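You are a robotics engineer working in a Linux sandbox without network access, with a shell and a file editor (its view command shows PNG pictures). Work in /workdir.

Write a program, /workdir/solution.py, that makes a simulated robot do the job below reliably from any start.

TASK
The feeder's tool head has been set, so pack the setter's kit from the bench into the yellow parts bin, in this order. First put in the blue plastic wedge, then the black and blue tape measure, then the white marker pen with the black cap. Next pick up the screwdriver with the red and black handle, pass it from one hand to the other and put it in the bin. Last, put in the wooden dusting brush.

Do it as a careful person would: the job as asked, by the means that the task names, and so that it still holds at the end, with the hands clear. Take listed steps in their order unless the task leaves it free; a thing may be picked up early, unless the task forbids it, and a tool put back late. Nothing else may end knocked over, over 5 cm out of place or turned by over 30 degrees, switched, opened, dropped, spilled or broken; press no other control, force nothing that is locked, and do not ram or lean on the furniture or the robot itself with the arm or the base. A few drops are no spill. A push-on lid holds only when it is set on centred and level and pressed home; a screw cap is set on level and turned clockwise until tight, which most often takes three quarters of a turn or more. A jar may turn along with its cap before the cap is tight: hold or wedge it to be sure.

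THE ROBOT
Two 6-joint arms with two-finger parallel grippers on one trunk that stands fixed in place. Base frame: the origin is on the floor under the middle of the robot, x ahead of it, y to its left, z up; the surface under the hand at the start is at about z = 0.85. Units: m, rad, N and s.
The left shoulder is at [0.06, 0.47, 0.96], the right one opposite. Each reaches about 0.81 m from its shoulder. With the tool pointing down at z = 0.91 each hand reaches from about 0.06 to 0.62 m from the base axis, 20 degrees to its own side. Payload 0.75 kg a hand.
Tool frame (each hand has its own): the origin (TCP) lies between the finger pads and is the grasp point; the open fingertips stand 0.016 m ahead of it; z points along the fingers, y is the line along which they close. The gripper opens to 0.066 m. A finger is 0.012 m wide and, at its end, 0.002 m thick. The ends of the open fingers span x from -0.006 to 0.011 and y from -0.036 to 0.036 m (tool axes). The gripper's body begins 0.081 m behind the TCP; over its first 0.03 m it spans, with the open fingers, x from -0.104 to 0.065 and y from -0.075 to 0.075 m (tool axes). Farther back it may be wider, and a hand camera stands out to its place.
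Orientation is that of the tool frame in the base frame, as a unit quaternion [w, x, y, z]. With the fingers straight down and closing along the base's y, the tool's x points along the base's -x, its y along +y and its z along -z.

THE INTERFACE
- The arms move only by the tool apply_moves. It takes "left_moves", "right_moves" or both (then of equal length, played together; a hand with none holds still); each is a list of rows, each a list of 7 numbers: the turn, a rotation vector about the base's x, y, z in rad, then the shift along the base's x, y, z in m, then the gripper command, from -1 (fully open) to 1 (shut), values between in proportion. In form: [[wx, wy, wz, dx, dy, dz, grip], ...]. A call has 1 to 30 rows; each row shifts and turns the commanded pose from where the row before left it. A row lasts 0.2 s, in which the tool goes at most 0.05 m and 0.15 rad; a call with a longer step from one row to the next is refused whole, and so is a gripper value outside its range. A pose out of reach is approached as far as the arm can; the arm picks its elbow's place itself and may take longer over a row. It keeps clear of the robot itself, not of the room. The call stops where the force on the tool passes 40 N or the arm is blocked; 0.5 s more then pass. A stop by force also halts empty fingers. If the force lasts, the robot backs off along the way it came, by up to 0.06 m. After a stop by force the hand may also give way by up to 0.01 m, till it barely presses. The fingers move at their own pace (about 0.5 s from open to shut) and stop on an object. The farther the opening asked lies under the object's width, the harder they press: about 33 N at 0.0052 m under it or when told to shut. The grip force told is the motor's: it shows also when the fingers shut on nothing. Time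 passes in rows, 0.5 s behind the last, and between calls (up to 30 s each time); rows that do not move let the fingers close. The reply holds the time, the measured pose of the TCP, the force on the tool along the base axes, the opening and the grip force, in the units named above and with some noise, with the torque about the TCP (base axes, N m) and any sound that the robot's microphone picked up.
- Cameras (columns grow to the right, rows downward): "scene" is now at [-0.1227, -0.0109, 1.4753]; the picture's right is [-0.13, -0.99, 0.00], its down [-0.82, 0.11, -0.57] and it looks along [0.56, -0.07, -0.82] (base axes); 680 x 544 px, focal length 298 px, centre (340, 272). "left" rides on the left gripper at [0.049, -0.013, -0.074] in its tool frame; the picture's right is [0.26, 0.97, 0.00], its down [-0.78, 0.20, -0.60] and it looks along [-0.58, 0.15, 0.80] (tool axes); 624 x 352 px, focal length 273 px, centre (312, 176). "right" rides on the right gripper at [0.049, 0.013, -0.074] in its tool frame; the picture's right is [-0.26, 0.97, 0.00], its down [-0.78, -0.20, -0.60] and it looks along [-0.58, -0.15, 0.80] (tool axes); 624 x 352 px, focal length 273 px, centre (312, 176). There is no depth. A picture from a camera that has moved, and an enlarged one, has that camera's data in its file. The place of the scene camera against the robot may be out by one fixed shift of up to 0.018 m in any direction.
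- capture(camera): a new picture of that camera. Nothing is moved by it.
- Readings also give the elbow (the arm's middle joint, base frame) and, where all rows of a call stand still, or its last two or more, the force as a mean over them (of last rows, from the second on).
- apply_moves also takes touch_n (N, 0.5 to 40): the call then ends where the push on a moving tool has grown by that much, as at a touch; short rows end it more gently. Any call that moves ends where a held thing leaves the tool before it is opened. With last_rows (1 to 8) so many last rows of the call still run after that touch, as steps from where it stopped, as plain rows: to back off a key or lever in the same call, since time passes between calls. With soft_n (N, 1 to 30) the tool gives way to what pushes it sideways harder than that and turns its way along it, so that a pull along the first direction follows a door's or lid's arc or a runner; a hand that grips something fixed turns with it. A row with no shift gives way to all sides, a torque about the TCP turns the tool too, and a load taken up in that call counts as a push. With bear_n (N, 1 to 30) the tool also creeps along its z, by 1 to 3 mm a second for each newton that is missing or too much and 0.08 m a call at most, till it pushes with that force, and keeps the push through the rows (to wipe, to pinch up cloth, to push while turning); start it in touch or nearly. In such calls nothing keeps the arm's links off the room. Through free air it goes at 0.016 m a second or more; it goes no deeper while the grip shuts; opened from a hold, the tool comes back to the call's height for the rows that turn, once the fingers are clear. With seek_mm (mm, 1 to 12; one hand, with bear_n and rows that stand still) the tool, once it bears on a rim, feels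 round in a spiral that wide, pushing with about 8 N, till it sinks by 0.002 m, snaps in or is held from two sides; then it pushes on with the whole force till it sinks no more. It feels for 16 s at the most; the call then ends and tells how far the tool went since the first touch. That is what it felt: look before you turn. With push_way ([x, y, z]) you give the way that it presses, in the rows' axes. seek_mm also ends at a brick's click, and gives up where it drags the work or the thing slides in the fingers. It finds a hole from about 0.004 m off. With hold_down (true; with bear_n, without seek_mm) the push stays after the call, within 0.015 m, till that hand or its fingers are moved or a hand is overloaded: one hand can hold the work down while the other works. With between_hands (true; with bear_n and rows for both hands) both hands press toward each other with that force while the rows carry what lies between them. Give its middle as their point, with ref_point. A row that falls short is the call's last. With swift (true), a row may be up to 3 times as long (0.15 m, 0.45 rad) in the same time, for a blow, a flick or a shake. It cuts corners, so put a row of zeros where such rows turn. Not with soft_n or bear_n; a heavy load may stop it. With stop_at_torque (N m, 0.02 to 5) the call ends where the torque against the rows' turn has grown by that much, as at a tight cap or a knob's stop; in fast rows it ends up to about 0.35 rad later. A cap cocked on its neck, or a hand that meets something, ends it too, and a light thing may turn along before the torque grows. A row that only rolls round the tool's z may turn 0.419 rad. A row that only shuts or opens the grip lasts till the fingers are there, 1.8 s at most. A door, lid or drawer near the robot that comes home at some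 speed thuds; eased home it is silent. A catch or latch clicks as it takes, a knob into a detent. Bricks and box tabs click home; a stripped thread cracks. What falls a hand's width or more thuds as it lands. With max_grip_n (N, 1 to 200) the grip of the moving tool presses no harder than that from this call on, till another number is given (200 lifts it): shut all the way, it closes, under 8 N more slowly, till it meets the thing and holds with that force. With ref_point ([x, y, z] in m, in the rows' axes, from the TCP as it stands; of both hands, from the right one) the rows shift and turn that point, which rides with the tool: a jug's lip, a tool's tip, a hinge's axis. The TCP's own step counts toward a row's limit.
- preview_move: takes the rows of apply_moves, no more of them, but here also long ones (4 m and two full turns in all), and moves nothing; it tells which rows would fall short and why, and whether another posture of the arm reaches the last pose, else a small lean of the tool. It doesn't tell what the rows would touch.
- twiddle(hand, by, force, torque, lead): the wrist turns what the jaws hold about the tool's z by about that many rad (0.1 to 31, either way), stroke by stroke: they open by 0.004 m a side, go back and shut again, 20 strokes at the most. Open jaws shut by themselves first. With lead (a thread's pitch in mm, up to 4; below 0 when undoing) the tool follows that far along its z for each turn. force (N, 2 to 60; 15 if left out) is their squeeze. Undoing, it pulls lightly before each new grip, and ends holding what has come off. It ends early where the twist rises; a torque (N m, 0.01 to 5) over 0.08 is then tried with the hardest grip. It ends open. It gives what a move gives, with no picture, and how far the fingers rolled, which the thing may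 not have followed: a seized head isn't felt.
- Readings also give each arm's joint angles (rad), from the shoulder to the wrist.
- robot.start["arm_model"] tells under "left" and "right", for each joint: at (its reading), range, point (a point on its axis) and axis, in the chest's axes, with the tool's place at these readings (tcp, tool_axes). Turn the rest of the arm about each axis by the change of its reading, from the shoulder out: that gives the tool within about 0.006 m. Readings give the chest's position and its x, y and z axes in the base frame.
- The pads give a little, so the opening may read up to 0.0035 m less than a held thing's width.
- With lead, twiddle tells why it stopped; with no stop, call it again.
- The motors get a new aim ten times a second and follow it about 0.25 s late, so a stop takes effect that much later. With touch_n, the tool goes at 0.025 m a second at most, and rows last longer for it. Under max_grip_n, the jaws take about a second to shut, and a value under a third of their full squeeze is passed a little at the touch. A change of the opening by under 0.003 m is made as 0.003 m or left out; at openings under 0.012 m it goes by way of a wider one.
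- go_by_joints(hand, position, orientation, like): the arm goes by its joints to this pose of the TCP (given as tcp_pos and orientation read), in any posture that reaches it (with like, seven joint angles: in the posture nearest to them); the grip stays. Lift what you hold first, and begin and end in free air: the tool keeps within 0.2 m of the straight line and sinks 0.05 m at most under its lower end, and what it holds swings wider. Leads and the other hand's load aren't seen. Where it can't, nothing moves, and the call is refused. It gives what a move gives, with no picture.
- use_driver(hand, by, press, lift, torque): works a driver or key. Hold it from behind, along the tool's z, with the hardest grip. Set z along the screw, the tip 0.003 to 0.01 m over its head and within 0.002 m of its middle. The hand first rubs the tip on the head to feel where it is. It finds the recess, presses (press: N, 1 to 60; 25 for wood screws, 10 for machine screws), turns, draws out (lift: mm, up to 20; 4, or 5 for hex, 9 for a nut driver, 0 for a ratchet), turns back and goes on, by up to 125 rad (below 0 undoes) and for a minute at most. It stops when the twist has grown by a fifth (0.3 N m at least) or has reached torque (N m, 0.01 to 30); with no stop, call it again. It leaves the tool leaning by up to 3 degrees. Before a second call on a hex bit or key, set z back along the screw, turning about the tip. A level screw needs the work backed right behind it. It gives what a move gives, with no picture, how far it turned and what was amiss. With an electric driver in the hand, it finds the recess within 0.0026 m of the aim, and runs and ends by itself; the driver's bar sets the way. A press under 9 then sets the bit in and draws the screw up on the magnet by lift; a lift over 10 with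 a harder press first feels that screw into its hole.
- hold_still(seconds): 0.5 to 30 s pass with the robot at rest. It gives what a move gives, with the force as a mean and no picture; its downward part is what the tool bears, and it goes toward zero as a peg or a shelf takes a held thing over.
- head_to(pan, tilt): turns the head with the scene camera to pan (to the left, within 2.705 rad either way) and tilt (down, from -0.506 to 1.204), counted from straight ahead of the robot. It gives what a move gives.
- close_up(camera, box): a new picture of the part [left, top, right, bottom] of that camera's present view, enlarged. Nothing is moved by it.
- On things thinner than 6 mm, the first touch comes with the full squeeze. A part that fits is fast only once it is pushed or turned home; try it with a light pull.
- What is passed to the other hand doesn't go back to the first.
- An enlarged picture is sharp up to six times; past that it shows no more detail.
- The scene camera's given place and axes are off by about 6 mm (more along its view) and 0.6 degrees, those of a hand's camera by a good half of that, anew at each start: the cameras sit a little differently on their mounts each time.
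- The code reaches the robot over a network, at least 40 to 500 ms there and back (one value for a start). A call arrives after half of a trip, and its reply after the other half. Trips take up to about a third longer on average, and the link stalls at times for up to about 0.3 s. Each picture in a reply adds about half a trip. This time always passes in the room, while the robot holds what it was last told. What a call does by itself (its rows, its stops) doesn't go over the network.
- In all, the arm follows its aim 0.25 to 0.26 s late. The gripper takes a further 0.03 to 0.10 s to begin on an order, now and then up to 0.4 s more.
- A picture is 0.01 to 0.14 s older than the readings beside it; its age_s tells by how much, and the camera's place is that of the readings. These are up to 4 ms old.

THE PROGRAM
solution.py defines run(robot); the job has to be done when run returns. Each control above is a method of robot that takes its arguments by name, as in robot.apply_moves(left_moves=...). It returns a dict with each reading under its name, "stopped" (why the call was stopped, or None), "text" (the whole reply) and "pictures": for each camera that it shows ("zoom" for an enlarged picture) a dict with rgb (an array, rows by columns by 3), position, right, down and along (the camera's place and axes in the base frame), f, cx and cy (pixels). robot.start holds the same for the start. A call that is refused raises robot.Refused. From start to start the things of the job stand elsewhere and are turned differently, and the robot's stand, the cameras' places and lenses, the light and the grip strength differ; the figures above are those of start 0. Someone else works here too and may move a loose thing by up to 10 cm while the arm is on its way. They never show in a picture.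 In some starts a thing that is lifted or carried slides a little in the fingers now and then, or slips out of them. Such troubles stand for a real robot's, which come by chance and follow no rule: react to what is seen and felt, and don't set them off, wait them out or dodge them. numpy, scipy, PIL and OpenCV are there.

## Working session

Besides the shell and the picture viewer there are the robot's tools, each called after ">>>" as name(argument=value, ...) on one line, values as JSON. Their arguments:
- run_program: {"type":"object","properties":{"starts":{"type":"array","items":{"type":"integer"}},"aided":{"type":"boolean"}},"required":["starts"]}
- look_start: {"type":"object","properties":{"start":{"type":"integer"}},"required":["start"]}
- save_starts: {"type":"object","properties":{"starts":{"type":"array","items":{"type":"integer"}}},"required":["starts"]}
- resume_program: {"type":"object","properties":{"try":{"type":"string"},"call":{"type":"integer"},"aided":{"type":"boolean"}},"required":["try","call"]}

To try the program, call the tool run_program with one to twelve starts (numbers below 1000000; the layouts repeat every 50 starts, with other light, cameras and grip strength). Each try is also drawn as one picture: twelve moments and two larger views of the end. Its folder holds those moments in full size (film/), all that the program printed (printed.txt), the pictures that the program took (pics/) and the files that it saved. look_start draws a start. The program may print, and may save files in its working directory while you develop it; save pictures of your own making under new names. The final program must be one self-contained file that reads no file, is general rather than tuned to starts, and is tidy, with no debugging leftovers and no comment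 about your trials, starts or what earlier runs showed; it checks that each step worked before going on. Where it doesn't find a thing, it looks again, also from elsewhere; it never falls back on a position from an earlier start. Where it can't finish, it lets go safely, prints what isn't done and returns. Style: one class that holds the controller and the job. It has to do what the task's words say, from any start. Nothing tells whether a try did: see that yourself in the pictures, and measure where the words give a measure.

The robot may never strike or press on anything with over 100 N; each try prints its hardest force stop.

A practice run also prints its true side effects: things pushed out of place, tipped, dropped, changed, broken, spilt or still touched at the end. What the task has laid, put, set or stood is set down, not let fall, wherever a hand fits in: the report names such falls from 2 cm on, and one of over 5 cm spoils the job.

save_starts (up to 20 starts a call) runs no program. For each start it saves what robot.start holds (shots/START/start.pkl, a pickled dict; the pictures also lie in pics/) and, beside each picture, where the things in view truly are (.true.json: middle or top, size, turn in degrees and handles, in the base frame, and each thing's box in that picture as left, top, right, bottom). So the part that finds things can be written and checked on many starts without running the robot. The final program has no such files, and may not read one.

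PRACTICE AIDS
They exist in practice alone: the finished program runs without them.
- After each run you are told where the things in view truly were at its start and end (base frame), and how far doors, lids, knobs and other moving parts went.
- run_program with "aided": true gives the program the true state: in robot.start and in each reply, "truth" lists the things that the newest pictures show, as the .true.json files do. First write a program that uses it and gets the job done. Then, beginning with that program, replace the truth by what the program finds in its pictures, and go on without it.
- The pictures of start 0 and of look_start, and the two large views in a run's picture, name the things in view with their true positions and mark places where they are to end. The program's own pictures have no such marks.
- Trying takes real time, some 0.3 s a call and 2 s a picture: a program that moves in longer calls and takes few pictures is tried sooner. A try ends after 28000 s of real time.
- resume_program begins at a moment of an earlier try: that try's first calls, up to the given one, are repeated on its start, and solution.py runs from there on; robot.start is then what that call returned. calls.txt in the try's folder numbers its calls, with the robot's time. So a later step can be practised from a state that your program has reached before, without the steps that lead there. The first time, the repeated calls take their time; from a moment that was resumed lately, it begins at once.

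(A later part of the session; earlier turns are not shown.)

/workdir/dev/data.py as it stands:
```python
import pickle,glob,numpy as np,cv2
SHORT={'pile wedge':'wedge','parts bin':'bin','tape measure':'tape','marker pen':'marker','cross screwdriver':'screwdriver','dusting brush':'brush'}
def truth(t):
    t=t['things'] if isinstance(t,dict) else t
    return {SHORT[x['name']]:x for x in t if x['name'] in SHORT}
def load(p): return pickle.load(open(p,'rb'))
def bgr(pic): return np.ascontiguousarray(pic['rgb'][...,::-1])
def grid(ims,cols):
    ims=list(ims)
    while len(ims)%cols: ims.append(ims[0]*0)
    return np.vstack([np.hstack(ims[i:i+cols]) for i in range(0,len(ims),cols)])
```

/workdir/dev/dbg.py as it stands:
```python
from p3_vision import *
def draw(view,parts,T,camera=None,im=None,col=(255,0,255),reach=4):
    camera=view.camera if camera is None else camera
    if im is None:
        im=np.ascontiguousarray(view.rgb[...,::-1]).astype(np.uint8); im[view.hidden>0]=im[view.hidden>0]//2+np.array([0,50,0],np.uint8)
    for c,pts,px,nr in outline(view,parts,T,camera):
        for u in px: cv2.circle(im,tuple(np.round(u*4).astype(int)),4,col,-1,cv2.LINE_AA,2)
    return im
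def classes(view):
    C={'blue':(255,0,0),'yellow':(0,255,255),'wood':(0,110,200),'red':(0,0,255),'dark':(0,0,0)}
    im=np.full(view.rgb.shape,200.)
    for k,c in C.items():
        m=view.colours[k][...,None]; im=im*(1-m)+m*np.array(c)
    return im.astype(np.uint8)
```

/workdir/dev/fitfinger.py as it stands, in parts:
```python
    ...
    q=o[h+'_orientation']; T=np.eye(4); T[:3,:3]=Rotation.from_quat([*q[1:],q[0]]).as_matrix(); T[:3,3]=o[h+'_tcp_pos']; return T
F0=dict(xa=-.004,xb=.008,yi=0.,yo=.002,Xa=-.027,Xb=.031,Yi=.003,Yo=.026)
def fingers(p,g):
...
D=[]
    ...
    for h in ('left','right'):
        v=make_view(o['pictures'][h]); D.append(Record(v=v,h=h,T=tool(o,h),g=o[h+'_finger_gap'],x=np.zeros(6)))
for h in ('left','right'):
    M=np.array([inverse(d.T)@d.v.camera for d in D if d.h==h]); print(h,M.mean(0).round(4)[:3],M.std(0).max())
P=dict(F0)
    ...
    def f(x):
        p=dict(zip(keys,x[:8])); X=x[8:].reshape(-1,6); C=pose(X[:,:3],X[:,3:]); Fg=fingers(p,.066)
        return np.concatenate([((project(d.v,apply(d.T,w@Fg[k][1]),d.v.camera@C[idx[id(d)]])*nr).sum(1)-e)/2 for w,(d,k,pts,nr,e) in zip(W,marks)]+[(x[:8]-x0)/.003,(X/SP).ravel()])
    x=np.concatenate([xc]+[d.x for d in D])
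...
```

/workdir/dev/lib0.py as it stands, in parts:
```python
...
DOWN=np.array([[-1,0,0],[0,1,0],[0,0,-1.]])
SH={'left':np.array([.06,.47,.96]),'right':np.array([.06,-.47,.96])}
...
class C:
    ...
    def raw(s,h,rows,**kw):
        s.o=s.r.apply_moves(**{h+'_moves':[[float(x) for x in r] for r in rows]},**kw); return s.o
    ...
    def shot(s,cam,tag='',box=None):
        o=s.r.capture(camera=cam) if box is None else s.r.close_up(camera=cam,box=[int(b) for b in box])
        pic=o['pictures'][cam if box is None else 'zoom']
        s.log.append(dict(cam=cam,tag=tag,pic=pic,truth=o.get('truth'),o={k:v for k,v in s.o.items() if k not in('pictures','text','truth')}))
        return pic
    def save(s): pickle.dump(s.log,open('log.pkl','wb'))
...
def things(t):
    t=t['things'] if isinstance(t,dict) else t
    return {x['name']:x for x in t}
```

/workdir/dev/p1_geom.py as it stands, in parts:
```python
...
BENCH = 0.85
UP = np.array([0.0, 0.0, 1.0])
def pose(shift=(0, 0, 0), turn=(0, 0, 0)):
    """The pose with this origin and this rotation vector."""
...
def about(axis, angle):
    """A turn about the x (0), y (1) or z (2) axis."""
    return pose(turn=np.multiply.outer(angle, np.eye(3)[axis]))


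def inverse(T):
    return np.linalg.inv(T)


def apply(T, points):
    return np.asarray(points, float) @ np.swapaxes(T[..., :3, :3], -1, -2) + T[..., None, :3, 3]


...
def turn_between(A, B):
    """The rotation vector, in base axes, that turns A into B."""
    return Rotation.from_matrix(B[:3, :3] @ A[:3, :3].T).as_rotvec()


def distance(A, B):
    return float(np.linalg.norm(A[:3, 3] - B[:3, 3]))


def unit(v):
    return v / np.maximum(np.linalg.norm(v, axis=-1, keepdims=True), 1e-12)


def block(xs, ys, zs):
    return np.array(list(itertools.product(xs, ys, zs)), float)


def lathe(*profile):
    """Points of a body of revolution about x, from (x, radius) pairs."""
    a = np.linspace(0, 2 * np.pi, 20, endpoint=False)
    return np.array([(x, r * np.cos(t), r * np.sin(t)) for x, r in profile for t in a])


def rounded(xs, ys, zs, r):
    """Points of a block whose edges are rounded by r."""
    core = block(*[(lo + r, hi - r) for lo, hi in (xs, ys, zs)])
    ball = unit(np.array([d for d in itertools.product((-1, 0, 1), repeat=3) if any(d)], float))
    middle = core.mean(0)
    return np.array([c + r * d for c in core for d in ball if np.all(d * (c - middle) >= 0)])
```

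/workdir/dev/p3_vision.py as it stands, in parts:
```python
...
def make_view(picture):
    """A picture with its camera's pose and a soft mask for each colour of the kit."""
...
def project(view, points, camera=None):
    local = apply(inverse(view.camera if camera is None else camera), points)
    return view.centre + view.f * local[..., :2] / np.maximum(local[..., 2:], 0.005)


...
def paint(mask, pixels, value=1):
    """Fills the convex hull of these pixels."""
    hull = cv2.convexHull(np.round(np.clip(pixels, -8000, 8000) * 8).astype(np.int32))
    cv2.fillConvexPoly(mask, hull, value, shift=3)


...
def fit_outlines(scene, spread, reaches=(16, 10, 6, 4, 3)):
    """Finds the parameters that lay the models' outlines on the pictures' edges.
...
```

```bash
cd /workdir && python3 - <<'EOF'
s=open('dev/fitfinger.py').read()
s=s.replace("F0=dict(xa=-.004,xb=.008,yi=0.,yo=.002,Xa=-.027,Xb=.031,Yi=.003,Yo=.026)","F0=dict(xa=-.003,xb=.0065,yi=.001,yo=.003,Xa=-.025,Xb=.0235,Yi=.007,Yo=.018)")
s=s.replace("D.append(Record(v=v","v.hidden[280:]=1; v.hidden[:,:70]=1; v.hidden[:,-70:]=1; D.append(Record(v=v").replace("(x[:8]-x0)/.003","(x[:8]-x0)/np.array([.001]*4+[.004]*4)").replace("print(h,M.mean(0).round(4)[:3],M.std(0).max())","pass")
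s=s.replace("    W=[]\n","    W=[]; marks=[m for m in marks if m[0].m>.5*np.median([d.m for d in D])]\n")
open('dev/fitfinger.py','w').write(s)
EOF
python3 dev/fitfinger.py
```

```text
{'xa': -0.0022, 'xb': 0.0079, 'yi': 0.0006, 'yo': 0.0024, 'Xa': -0.0199, 'Xb': 0.0212, 'Yi': 0.005, 'Yo': 0.0205} m 0.76 0.5486111111111112 [-0.0002  0.0008 -0.0007  0.0005  0.0001  0.0005] [0.0015 0.002  0.0045 0.003  0.0012 0.0055]
{'xa': -0.002, 'xb': 0.008, 'yi': 0.0005, 'yo': 0.0025, 'Xa': -0.0206, 'Xb': 0.0206, 'Yi': 0.0053, 'Yo': 0.0225} m 0.95 0.8502994011976048 [-0.0002  0.0006 -0.0004  0.0002  0.0001  0.0006] [0.0015 0.0021 0.0045 0.0027 0.0011 0.0041]
{'xa': -0.0019, 'xb': 0.0081, 'yi': 0.0004, 'yo': 0.0024, 'Xa': -0.0209, 'Xb': 0.0201, 'Yi': 0.0054, 'Yo': 0.0245} m 0.96 0.7278911564625851 [-0.0002  0.0005 -0.0001  0.0001  0.0001  0.0007] [0.0015 0.0021 0.0044 0.0023 0.0011 0.0035]
{'xa': -0.0018, 'xb': 0.0081, 'yi': 0.0004, 'yo': 0.0024, 'Xa': -0.0211, 'Xb': 0.0198, 'Yi': 0.0055, 'Yo': 0.0255} m 0.97 0.8843537414965986 [-0.0002  0.0003  0.      0.0001  0.0001  0.0007] [0.0015 0.0022 0.0044 0.0021 0.0011 0.0033]
```

View /workdir/tmp/a.png

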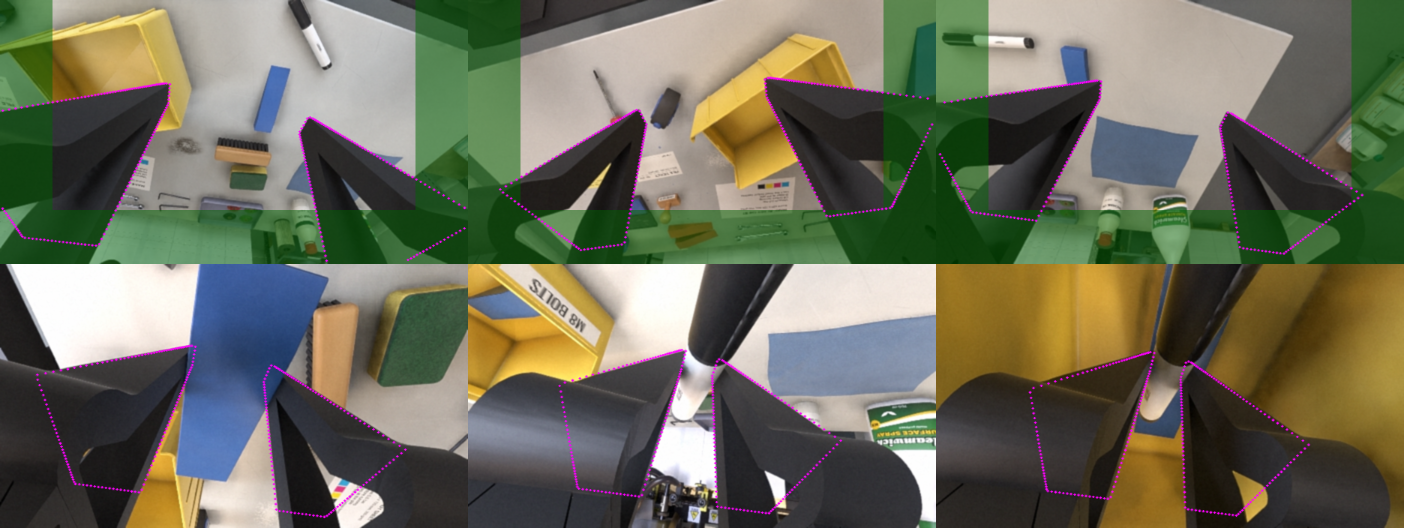

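```bash
cd /workdir && cat > dev/p2_model.py <<'EOF'
from p1_geom import *
#---8<---


# ---------------------------------------------------------------- shapes
# A shape is a list of convex parts, each (colour, corner points), about the middle of the thing.

def prism(profile, half_width):
    """An outline in x and z, drawn out along y."""
    return np.array([(x, y, z) for x, z in profile for y in (-half_width, half_width)])


def disc(radius, start=0.0, end=2 * np.pi):
    return [(radius * np.cos(a), radius * np.sin(a)) for a in np.linspace(start, end, 17)]


def bin_shape():
    """The bin: x across, y from its low front to its back; the walls lean out a little."""
    full, low = (-0.0625, 0.0618), (-0.0625, 0.0066)
    across, front, back = (-0.0716, 0.0716), (-0.1166, -0.1136), (0.1139, 0.1169)
    parts = [block(across, back, full), block(across, front, low), block(across, (-0.1166, 0.1169), (-0.0625, -0.0585))]
    for side in (-1, 1):
        parts.append(np.vstack([block([side * 0.0746], (-0.1136, 0.1139), full),
                                block([side * 0.0716], (-0.1166, 0.1169), full)]))
        parts.append(block((side * 0.0635, side * 0.0716), front, full))
    for points in parts:
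        points[:, :2] *= 1 - 0.2 * (0.0618 - points[:, 2:])
    return [("yellow", points) for points in parts]


def finger_shape(gap, whole=False):
    """The two fingers in the tool frame: their pointed halves, or with the bulging roots as well."""
    parts = [np.vstack([block((-0.0018, 0.0081), (0.0004, 0.0024), [0.016]),
                        block((-0.0211, 0.0198), (0.0055, 0.0255), [-0.04])])]
    if whole:
        parts.append(np.vstack([block((-0.022, 0.022), (0.005, 0.026), (-0.04, -0.066)),
                                block((-0.029, 0.028), (0.005, 0.029), (-0.047, -0.058))]))
    return [("dark", (points + [0, gap / 2, 0]) * [1, side, 1]) for points in parts for side in (-1, 1)]


SHAPES = {
    "bin": bin_shape(),
    "wedge": [("blue", prism([(-0.07, -0.011), (-0.07, -0.0097), (0.042, 0.0107), (0.07, 0.0107), (0.07, -0.011)],
                             0.0188))],
    "tape": [("case", prism(disc(0.034, 0, np.pi) + [(-0.036, -0.0335), (0.037, -0.0335)], 0.0138)),
             ("case", prism(disc(0.024), 0.016)),
             ("case", prism([(0.02, 0.0325), (0.0285, 0.0245), (0.015, 0.015)], 0.006))],
    "marker": [("dark", lathe((0.0188, 0.0096), (0.0637, 0.0096), (0.0668, 0.008))),
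               ("white", lathe((-0.061, 0.0085), (0.0188, 0.0085))),
               ("dark", lathe((-0.068, 0.0078), (-0.067, 0.0087), (-0.061, 0.0087)))],
    "screwdriver": [("red", lathe((-0.1015, 0.007), (-0.0995, 0.0125), (-0.094, 0.0167), (-0.0855, 0.017))),
                    ("dark", lathe((-0.0855, 0.017), (-0.045, 0.0172), (-0.0244, 0.0128))),
                    ("red", lathe((-0.0244, 0.0128), (-0.008, 0.0136), (-0.0035, 0.0122))),
                    ("steel", lathe((-0.0035, 0.003), (0.087, 0.003))),
                    ("dark", lathe((0.087, 0.003), (0.097, 0.003), (0.102, 0.001)))],
    "brush": [("wood", rounded((-0.065, 0.065), (-0.018, 0.018), (0.0057, 0.023), 0.0055)),
              ("dark", block((-0.0605, 0.0605), (-0.0158, 0.0158), (-0.023, 0.0057)))],
}
EOF
cat > dev/common.py <<'EOF'
from data import *
from dbg import *
from p2_model import *
def tool(o,h):
    q=o[h+'_orientation']; T=np.eye(4); T[:3,:3]=Rotation.from_quat([*q[1:],q[0]]).as_matrix(); T[:3,3]=o[h+'_tcp_pos']; return T
HALF={'wedge':.011,'marker':.009,'screwdriver':.0102,'brush':.023,'tape':.0335,'bin':.0625}
def true_pose(n,t):
    return pose([t['centre'][0],t['centre'][1],BENCH+HALF[n]],[0,0,np.radians(t['yaw'])])@about(1,.056 if n=='screwdriver' else 0)
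def mount(pic,o,h):
    v=make_view(pic); v.hidden[280:]=1; v.hidden[:,:70]=1; v.hidden[:,-70:]=1; T=tool(o,h)
    x,m,_=fit_outlines(lambda x:[(v,finger_shape(o[h+'_finger_gap']),T,v.camera@pose(x[:3],x[3:]))],[.002,.002,.004]+[.003]*3,(24,14,8,5,4))
    return inverse(T)@v.camera@pose(x[:3],x[3:]),m
def hand_view(pic,o,h,M):
    v=make_view(pic); v.tool=tool(o,h); v.camera=v.tool@M
    for c,p in finger_shape(o[h+'_finger_gap'],True): paint(v.hidden,project(v,apply(v.tool,p)))
    v.hidden=cv2.dilate(v.hidden,np.ones((9,9),np.uint8)); return v
EOF
cat > tmp/v.py <<'EOF'
import sys; sys.path.insert(0,'dev')
from common import *
np.set_printoptions(suppress=True,linewidth=170)
o0=load('shots/0/start.pkl'); TR={n:true_pose(n,t) for n,t in truth(load('runs/005_start0/log.pkl')[0]['truth']).items()}
M={h:mount(o0['pictures'][h],o0,h)[0] for h in('left','right')}
L=[dict(cam=h,tag='start',pic=o0['pictures'][h],o=o0) for h in M]+load('runs/004_start0/log.pkl')[5:]; ims=[]
for e in L:
    h=e['cam']; v=hand_view(e['pic'],e['o'],h,M[h])
    paint(v.hidden*0,np.zeros((3,2)))
    def scene(x): return [(v,SHAPES[n],T,v.tool@pose(x[:3],x[3:])@M[h]) for n,T in TR.items() if (project(v,T[None,:3,3])[0]>-150).all() and (inverse(v.camera)@T)[2,3]>.05]
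    x,m,C=fit_outlines(scene,[.006]*3+[.04]*3,(30,24,16,10,6,4,3))
    W=v.tool[:3,:3]
    print(h[0],'%-22s'%e['tag'],'m %.2f'%m,(W@x[:3]*1000).round(1),np.degrees(W@x[3:]).round(1),'sd',(np.sqrt(np.diag(C))*[1000,1000,1000,57,57,57]).round(1),np.round(e['o'][h+'_joint angles'],1)[[0,1,3,4,5,6]])
    im=None
    for _,S,T,c in scene(x): im=draw(v,S,T,c,im)
    ims.append(cv2.resize(im,(400,226),interpolation=cv2.INTER_AREA))
cv2.imwrite('tmp/a.png',grid(ims[:8]+ims[11:],4))
EOF
python3 tmp/v.py
```

```text
l start                  m 0.72 [ 0.4 -2.3 -0.1] [-0.5 -1.7  0.8] sd [2.6 2.2 1.9 0.3 0.5 0.2] [1.  0.3 0.8 0.  2.  1. ]
r start                  m 0.96 [ -1.9 -10.7   3. ] [-0.5  4.2  0.6] sd [3.  1.5 1.7 0.2 0.6 0.3] [1.  0.2 1.  0.  2.  1. ]
l pile wedge0.13         m 0.95 [ 1.  -2.  -1.5] [ 0.6 -1.9 -0.2] sd [2.3 2.2 2.2 0.9 0.8 0.4] [ 0.6  0.2  1.5 -0.   1.4  0.7]
l pile wedge0.06         m 0.94 [ 1.5 -1.9 -2.1] [ 0.5 -1.7 -0.6] sd [1.3 0.8 1.1 0.6 0.5 0.3] [ 0.6  0.3  1.6 -0.   1.2  0.7]
l pile wedge0.03         m 0.94 [ 1.1 -2.3 -2.1] [ 0.5 -1.7 -0.8] sd [1.  0.4 0.6 0.6 0.4 0.2] [0.6 0.3 1.7 0.  1.1 0.7]
l marker pen0.13         m 0.96 [ 0.3 -1.9  0.7] [-0.1 -1.7 -0.3] sd [2.8 1.9 2.7 0.7 1.1 0.3] [ 0.9 -0.2  1.9 -0.   1.4  1.8]
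l marker pen0.06         m 0.88 [ 1.1 -2.6 -1.6] [ 0.  -1.2 -0.3] sd [1.8 1.9 2.2 1.3 1.4 0.4] [ 0.9 -0.1  2.1 -0.   1.1  1.8]
l marker pen0.03         m 0.88 [ 0.4 -2.9 -1.9] [ 0.3 -1.5 -0.3] sd [0.8 0.7 1.4 0.9 0.9 0.4] [ 0.9 -0.   2.2  0.   1.   1.8]
l dusting brush0.13      m 0.75 [ 0.1 -4.2 -1.6] [ 1.  -1.9  0.7] sd [1.3 1.7 2.  0.6 0.5 0.1] [ 0.5  0.9  0.3  0.   2.  -0.9]
l dusting brush0.06      m 0.91 [ 0.2 -4.5 -2. ] [ 1.5 -2.  -0.1] sd [0.6 0.6 0.8 0.8 0.4 0.2] [ 0.5  0.8  0.8  0.   1.6 -1. ]
l dusting brush0.03      m 0.94 [ 0.3 -4.3 -1.9] [ 1.4 -1.8 -0.2] sd [0.5 0.4 0.6 0.6 0.3 0.2] [ 0.5  0.7  0.9 -0.   1.5 -1. ]
l bin                    m 0.75 [ 3.1 -0.9 -0.9] [ 1.2 -0.8  1.9] sd [3.6 3.1 2.9 0.9 1.  0.3] [ 0.6  0.8  0.3 -0.   2.  -0.7]
r tape measure0.13       m 0.86 [-3.2  0.7 -2.8] [ 0.   4.4 -0.8] sd [2.7 1.9 2.8 0.7 0.9 0.4] [ 0.6  0.   1.6 -0.   1.5  1.4]
r tape measure0.06       m 0.76 [-2.5  0.2 -3.7] [-0.4  4.6 -1.4] sd [2.  0.8 1.9 0.5 0.9 0.3] [0.6 0.1 1.8 0.  1.3 1.3]
r tape measure0.03       m 0.75 [-1.9 -2.3 -3. ] [ 0.1  4.4 -1.8] sd [1.3 0.5 1.3 0.4 0.6 0.3] [ 0.6  0.1  1.8 -0.   1.2  1.4]
r cross screwdriver0.13  m 0.89 [-4.   3.7  2.4] [ 2.   3.3 -1. ] sd [2.9 1.9 1.6 0.6 0.9 0.3] [ 0.3 -0.1  1.8  0.   1.4  0.3]
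r cross screwdriver0.06  m 0.79 [-3.6  1.8 -0.1] [ 2.4  3.  -2.3] sd [1.6 0.9 1.4 0.5 0.7 0.4] [ 0.3 -0.1  2.   0.   1.2  0.3]
r cross screwdriver0.03  m 0.86 [-1.7 -0.8 -0.4] [ 3.3  3.5 -2.4] sd [1.1 1.4 1.9 1.1 1.1 0.6] [ 0.3  0.   2.1 -0.   1.1  0.3]
r bin                    m 0.83 [  1.5 -13.    3.6] [0.5 4.1 1.3] sd [0.8 0.7 0.5 0.1 0.3 0.1] [ 0.9  0.8  0.3 -0.   2.1  0.9]
```

View /workdir/tmp/a.png

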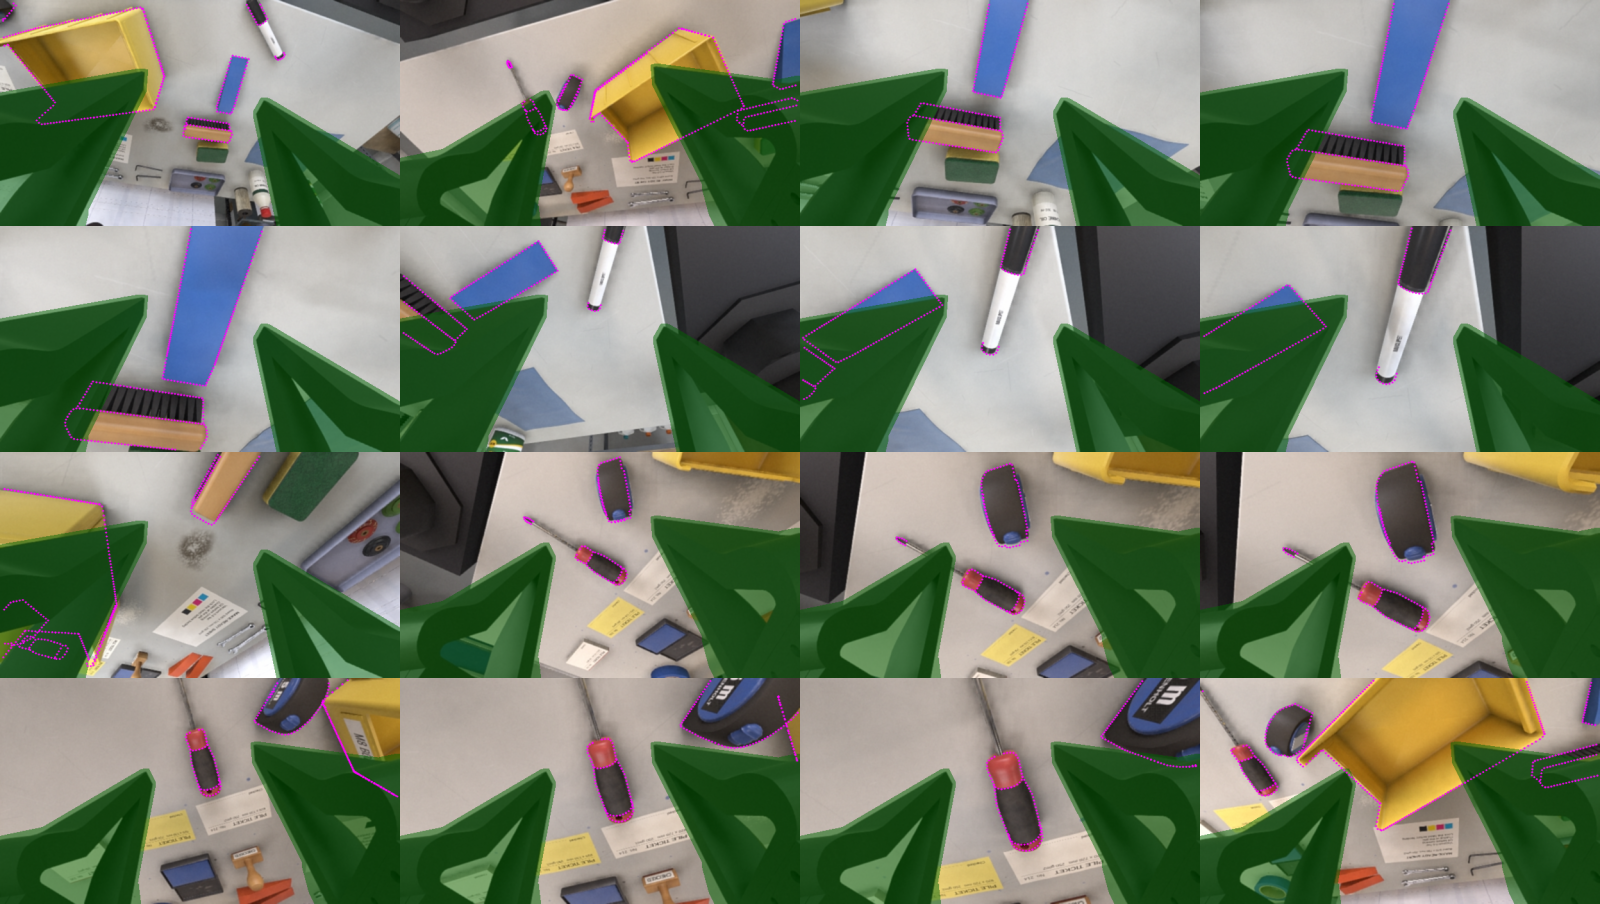

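```bash
cd /workdir && cat > dev/p4_arm.py <<'EOF'
from p1_geom import *
#---8<---


# ---------------------------------------------------------------- arms
# Joints: waist, shoulder, elbow, forearm roll, wrist pitch, wrist roll (counted as for the right arm).

SHOULDER = {"left": np.array([0.06, 0.47, 0.96]), "right": np.array([0.06, -0.47, 0.96])}
UPPER_ARM, FOREARM, HAND_LENGTH = np.array([0.06, 0.0, 0.3]), 0.3, 0.2
JOINT_LOW = np.array([-1.9, -1.2, 0.55, -2.6, 0.3, -2.85])
JOINT_HIGH = np.array([1.9, 1.15, 2.75, 2.6, 2.1, 2.85])


def forward(hand, joints):
    """The tool's pose at these joint angles."""
    waist, shoulder, elbow, twist, pitch, roll = np.moveaxis(joints, -1, 0)
    return (pose(SHOULDER[hand]) @ about(2, waist) @ about(1, shoulder) @ pose(UPPER_ARM) @ about(1, elbow)
            @ pose(FOREARM * UP) @ about(2, twist) @ about(1, pitch) @ about(2, roll) @ pose(HAND_LENGTH * UP))


def joints_for(hand, T):
    """The joint angles, elbow up, for a pose of the tool; out of reach the elbow comes out straight."""
    wrist = T[..., :3, 3] - HAND_LENGTH * T[..., :3, 2] - SHOULDER[hand]
    upper, crook = np.linalg.norm(UPPER_ARM), np.arctan2(UPPER_ARM[0], UPPER_ARM[2])
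    bend = np.arccos(np.clip(((wrist ** 2).sum(-1) - upper ** 2 - FOREARM ** 2) / (2 * upper * FOREARM), -1, 1))
    waist = np.arctan2(wrist[..., 1], wrist[..., 0])
    shoulder = (np.arctan2(np.hypot(wrist[..., 0], wrist[..., 1]), wrist[..., 2]) - crook
                - np.arctan2(FOREARM * np.sin(bend), upper + FOREARM * np.cos(bend)))
    R = np.swapaxes(about(2, waist) @ about(1, shoulder + bend + crook), -1, -2) @ T
    return np.stack([waist, shoulder, bend + crook, np.arctan2(R[..., 1, 2], R[..., 0, 2]),
                     np.arccos(np.clip(R[..., 2, 2], -1, 1)), np.arctan2(R[..., 2, 1], -R[..., 2, 0])], -1)


def joint_room(hand, T):
    """How far, in rad, the joints stay inside their comfortable range; below zero the pose is out of reach."""
    joints = joints_for(hand, T)
    return np.minimum(joints - JOINT_LOW, JOINT_HIGH - joints).min(-1)
EOF
cat > dev/e5.py <<'EOF'
def run(robot):
    c=C(robot); rng=np.random.default_rng(1)
    def go(h,T):
        for k in range(2):
            cur=np.eye(4); cur[:3,3],cur[:3,:3]=c.pose(h)
            q0,q1=joints_for(h,cur),joints_for(h,T)
            n=2
            while True:
                P=forward(h,q0+np.linspace(0,1,n+1)[:,None]*(q1-q0))
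                rows=[[*turn_between(a,b),*(b-a)[:3,3],-1] for a,b in zip(P,P[1:])]
                R=np.array(rows)
                if np.linalg.norm(R[:,:3],axis=1).max()<.14 and np.linalg.norm(R[:,3:6],axis=1).max()<.045: break
                n+=1
            for i in range(0,n,30): c.raw(h,rows[i:i+30])
            cur[:3,3],cur[:3,:3]=c.pose(h)
            c.errs.append((k,distance(cur,T)))
    c.errs=[]
    c.go(left=([0.25,0.47,1.16],DOWN),right=([0.25,-0.47,1.16],DOWN),quiet=True)
    robot.head_to(pan=0,tilt=0.85)
    pic=c.shot('scene','base')
    T=things(c.log[-1]['truth']); B=np.array(T['parts bin']['centre'])
    for h in ('left','right'):
        c.shot(h,'park'); n=0
        while n<11:
            G=pose([*(B[:2]+rng.uniform(-.2,.2,2)),rng.uniform(1.05,1.1)],[*rng.uniform(-.55,.55,2),0])@about(2,rng.uniform(-3.1,3.1))@about(1,np.pi)
            d=inverse(G)@[*B,1]; d=unit(d[:3]-[.049,0,-.074])
            if joint_room(h,G)<0.03 or d@[-.35,0,.937]<.975 or G[2,3]-.081*G[2,2]-.11*np.hypot(G[2,0],G[2,1])<1.05: continue
            go(h,G); c.shot(h,'v%d'%n); n+=1
        go(h,pose([.25,SH[h][1],1.16])@about(1,np.pi))
    print([round(e*1000) for k,e in c.errs if k==0],[round(e*1000) for k,e in c.errs if k==1])
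    c.log.append(dict(cam='start',o={k:v for k,v in robot.start.items()}))
    c.save()
EOF
cat > dev/build.sh <<'EOF'
#!/bin/bash
# usage: build.sh file...   (dev import headers up to the #---8<--- mark are dropped)
for f in "$@"; do if grep -q '^#---8<---' $f; then sed '1,/^#---8<---/d' $f; else cat $f; fi; done > /workdir/solution.py
EOF
chmod +x dev/build.sh; dev/build.sh dev/lib0.py dev/p1_geom.py dev/p4_arm.py dev/e5.py
cat > tmp/v.py <<'EOF'
import sys; sys.path.insert(0,'dev')
from common import *
from p4_arm import *
np.set_printoptions(suppress=True,linewidth=170,precision=3)
for e in load('runs/004_start0/log.pkl')[1::5]:
  for h in ('left','right'):
    T=tool(e['o'],h); q=joints_for(h,T); s=1 if h=='right' else -1
    print(h,q-np.array(e['o'][h+'_joint angles'])[[0,1,3,4,5,6]]*[s,1,1,s,1,s],abs(forward(h,q)-T).max().round(6))
EOF
python3 tmp/v.py | head -6
```

```text
left [-0.002 -0.001  0.001  0.001  0.    -0.001] 0.0
right [-0.001 -0.001  0.001 -0.001  0.     0.   ] 0.0
left [ 0.    -0.003  0.002  0.001 -0.001 -0.002] 0.0
right [ 0.001 -0.003  0.     0.001 -0.     0.003] 0.0
left [ 0.001  0.017 -0.037 -0.     0.02  -0.001] 0.0
right [ 0.001 -0.002  0.001  0.001  0.     0.001] 0.0
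```

>>> run_program(starts=[1,6,4], aided=true)

```text
start 1: the program ran to its end; ended at 140 s after 76 calls; force stops 0; side effects: none; picture: runs/007_start1/film.png
truly, at the start (base frame, m): pile wedge middle [0.502, 0.203, 0.861], turned 148.0 degrees; parts bin middle [0.372, -0.045, 0.912], turned -114.0 degrees; tape measure middle [0.462, -0.229, 0.883], turned 69.0 degrees; marker pen middle [0.382, 0.424, 0.859], turned -127.0 degrees; cross screwdriver middle [0.383, -0.373, 0.865], turned 23.0 degrees; dusting brush middle [0.51, 0.315, 0.873], turned 161.0 degrees; pile ticket middle [0.53, -0.4, 0.85], its own corners [[0.495, -0.335, 0.85], [0.489, -0.461, 0.85], [0.565, -0.465, 0.85], [0.571, -0.339, 0.851]], 100% lying open; ticket pad middle [0.55, -0.57, 0.855], turned -86.0 degrees; pile ticket middle [0.53, -0.25, 0.85], its own corners [[0.49, -0.188, 0.85], [0.494, -0.315, 0.85], [0.57, -0.312, 0.851], [0.566, -0.185, 0.85]], 100% lying open
truly, at the end (base frame, m): pile wedge middle [0.502, 0.203, 0.861], turned 148.0 degrees; parts bin middle [0.372, -0.045, 0.912], turned -114.0 degrees; tape measure middle [0.462, -0.229, 0.883], turned 69.0 degrees; marker pen middle [0.382, 0.424, 0.859], turned -127.0 degrees; cross screwdriver middle [0.383, -0.373, 0.865], turned 23.0 degrees; dusting brush middle [0.51, 0.315, 0.873], turned 161.0 degrees; pile ticket middle [0.53, -0.4, 0.85], its own corners [[0.495, -0.335, 0.85], [0.489, -0.461, 0.85], [0.565, -0.465, 0.85], [0.571, -0.339, 0.851]], 100% lying open; ticket pad middle [0.55, -0.57, 0.855], turned -86.0 degrees
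[9, 4, 8, 3, 6, 6, 5, 7, 9, 3, 9, 7, 5, 4, 5, 2, 5, 4, 2, 6, 7, 13, 9, 5] [3, 20, 3, 2, 6, 4, 16, 2, 1, 9, 1, 2, 2, 2, 3, 6, 12, 2, 1, 2, 1, 1, 1, 4]

start 6: the program ran to its end; ended at 107 s after 75 calls; force stops 0; side effects: none; picture: runs/007_start6/film.png
truly, at the start (base frame, m): pile wedge middle [0.384, 0.344, 0.861], turned -172.0 degrees; parts bin middle [0.462, 0.009, 0.912], turned -177.0 degrees; tape measure middle [0.412, -0.289, 0.883], turned -142.0 degrees; marker pen middle [0.335, 0.197, 0.859], turned -76.0 degrees; cross screwdriver middle [0.41, -0.376, 0.865], turned -176.0 degrees; dusting brush middle [0.567, 0.23, 0.873], turned -69.0 degrees
truly, at the end (base frame, m): pile wedge middle [0.384, 0.344, 0.861], turned -172.0 degrees; parts bin middle [0.462, 0.009, 0.912], turned -177.0 degrees; tape measure middle [0.412, -0.289, 0.883], turned -142.0 degrees; marker pen middle [0.335, 0.197, 0.859], turned -76.0 degrees; cross screwdriver middle [0.41, -0.376, 0.865], turned -176.0 degrees; dusting brush middle [0.567, 0.23, 0.873], turned -69.0 degrees
[11, 3, 5, 6, 4, 7, 2, 1, 8, 22, 18, 19, 4, 7, 12, 12, 13, 8, 14, 12, 1, 15, 17, 19] [1, 13, 2, 3, 2, 4, 1, 8, 4, 1, 16, 5, 2, 2, 2, 19, 1, 1, 1, 2, 1, 2, 14, 2]

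start 4: the program ran to its end; ended at 143 s after 75 calls; force stops 0; side effects: none; picture: runs/007_start4/film.png
truly, at the start (base frame, m): pile wedge middle [0.409, 0.164, 0.861], turned -13.0 degrees; parts bin middle [0.422, -0.002, 0.912], turned 88.0 degrees; tape measure middle [0.371, -0.146, 0.883], turned -40.0 degrees; marker pen middle [0.394, 0.271, 0.859], turned -15.0 degrees; cross screwdriver middle [0.37, -0.398, 0.865], turned 36.0 degrees; dusting brush middle [0.561, 0.181, 0.873], turned -178.0 degrees; pile ticket middle [0.53, -0.3, 0.85], its own corners [[0.49, -0.238, 0.85], [0.494, -0.365, 0.85], [0.57, -0.362, 0.851], [0.566, -0.235, 0.85]], 100% lying open
truly, at the end (base frame, m): pile wedge middle [0.409, 0.164, 0.861], turned -13.0 degrees; parts bin middle [0.422, -0.002, 0.912], turned 88.0 degrees; tape measure middle [0.371, -0.146, 0.883], turned -40.0 degrees; marker pen middle [0.394, 0.271, 0.859], turned -15.0 degrees; cross screwdriver middle [0.37, -0.398, 0.865], turned 36.0 degrees; dusting brush middle [0.561, 0.181, 0.873], turned -178.0 degrees; pile ticket middle [0.53, -0.45, 0.85], its own corners [[0.495, -0.385, 0.85], [0.489, -0.512, 0.85], [0.565, -0.516, 0.85], [0.571, -0.389, 0.851]], 100% lying open
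[7, 3, 11, 5, 5, 6, 7, 3, 12, 2, 7, 8, 6, 7, 4, 22, 16, 4, 6, 12, 4, 7, 10, 12] [1, 6, 2, 2, 2, 4, 1, 1, 1, 7, 2, 1, 2, 1, 21, 18, 21, 2, 2, 10, 2, 1, 2, 3]
```

```bash
cd /workdir && cat > tmp/v.py <<'EOF'
import sys; sys.path.insert(0,'dev')
from common import *
from p4_arm import *
np.set_printoptions(suppress=True,linewidth=170,precision=1)
OUT=[]
for s in (1,6,4):
  L=load(f'runs/007_start{s}/log.pkl'); o0=L[-1]['o']; TR={n:true_pose(n,t) for n,t in truth(L[0]['truth']).items()}
  for h in ('left','right'):
    M,m=mount(o0['pictures'][h],o0,h)
    V=[hand_view(e['pic'],e['o'],h,M) for e in L if e['cam']==h]
    for v in V: v.q=joints_for(h,v.tool); v.items=[(SHAPES[n],T) for n,T in TR.items() if abs(project(v,T[None,:3,3])[0]-v.centre).max()<350 and (inverse(v.camera)@T)[2,3]>.05]
    def scene(x):
        return [(v,S,T,c) for v in V for c in [forward(h,v.q+x)@M] for S,T in v.items]
    x,m,C=fit_outlines(scene,[.03]*6,(30,24,16,10,6,4,3))
    print(s,h,'dq',np.degrees(x),'m %.2f'%m); R=[]
    for v in V:
        F=forward(h,v.q+x)
        y,m,C=fit_outlines(lambda y:[(v,S,T,F@pose(y[:3],y[3:])@M) for S,T in v.items],[.004]*3+[.02]*3,(10,6,4,3))
        W=F[:3,:3]; R.append([*(W@y[:3]*1000),*np.degrees(W@y[3:]),m*100,distance(F,v.tool)*1000]); OUT.append((s,h,v.q,v.tool,F@pose(y[:3],y[3:]),C,m))
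    R=np.array(R); print('   rms',np.sqrt((R**2).mean(0)),'max',abs(R).max(0))
pickle.dump(OUT,open('tmp/poses.pkl','wb'))
EOF
time python3 tmp/v.py
```

```text
1 left dq [-0.6  0.9 -1.1  1.8  1.2 -1.5] m 0.70
   rms [ 1.8  0.6  0.8  0.3  0.4  0.5 84.2  3.7] max [ 3.4  1.4  1.2  0.6  0.9  0.9 97.8  6.6]
1 right dq [-0.5  0.7 -0.5  0.2  1.8 -2.1] m 0.78
   rms [ 1.6  1.6  1.5  0.2  0.3  0.2 82.8  5.2] max [ 2.8  3.7  3.9  0.5  0.6  0.4 96.   6.5]
6 left dq [-1.   0.   0.3  2.2 -1.2 -3.4] m 0.82
   rms [ 1.2  1.5  0.7  0.4  0.4  0.2 86.   4.4] max [ 1.9  2.7  1.3  0.6  0.9  0.5 98.6  5.7]
6 right dq [ 0.  -0.1  0.2  0.1 -0.3  0.6] m 0.76
   rms [ 0.9  0.9  0.8  0.3  0.3  0.2 78.8  0.7] max [ 1.7  1.4  1.3  0.5  0.5  0.4 98.   0.9]
4 left dq [ 0.9 -0.2  0.3 -2.5  0.1  3.1] m 0.71
   rms [ 1.1  0.8  1.2  0.3  0.2  0.3 80.7  3.2] max [  2.1   1.8   3.4   0.5   0.4   0.4 100.    5.2]
4 right dq [-1.2  0.3 -0.3  2.   2.2 -1.4] m 0.58
   rms [ 1.6  1.9  1.   0.3  0.3  0.3 66.9  7.5] max [ 3.7  4.7  2.4  0.8  0.6  0.4 91.5 10.4]
real	0m9.819s
user	0m9.637s
sys	0m0.351s
```

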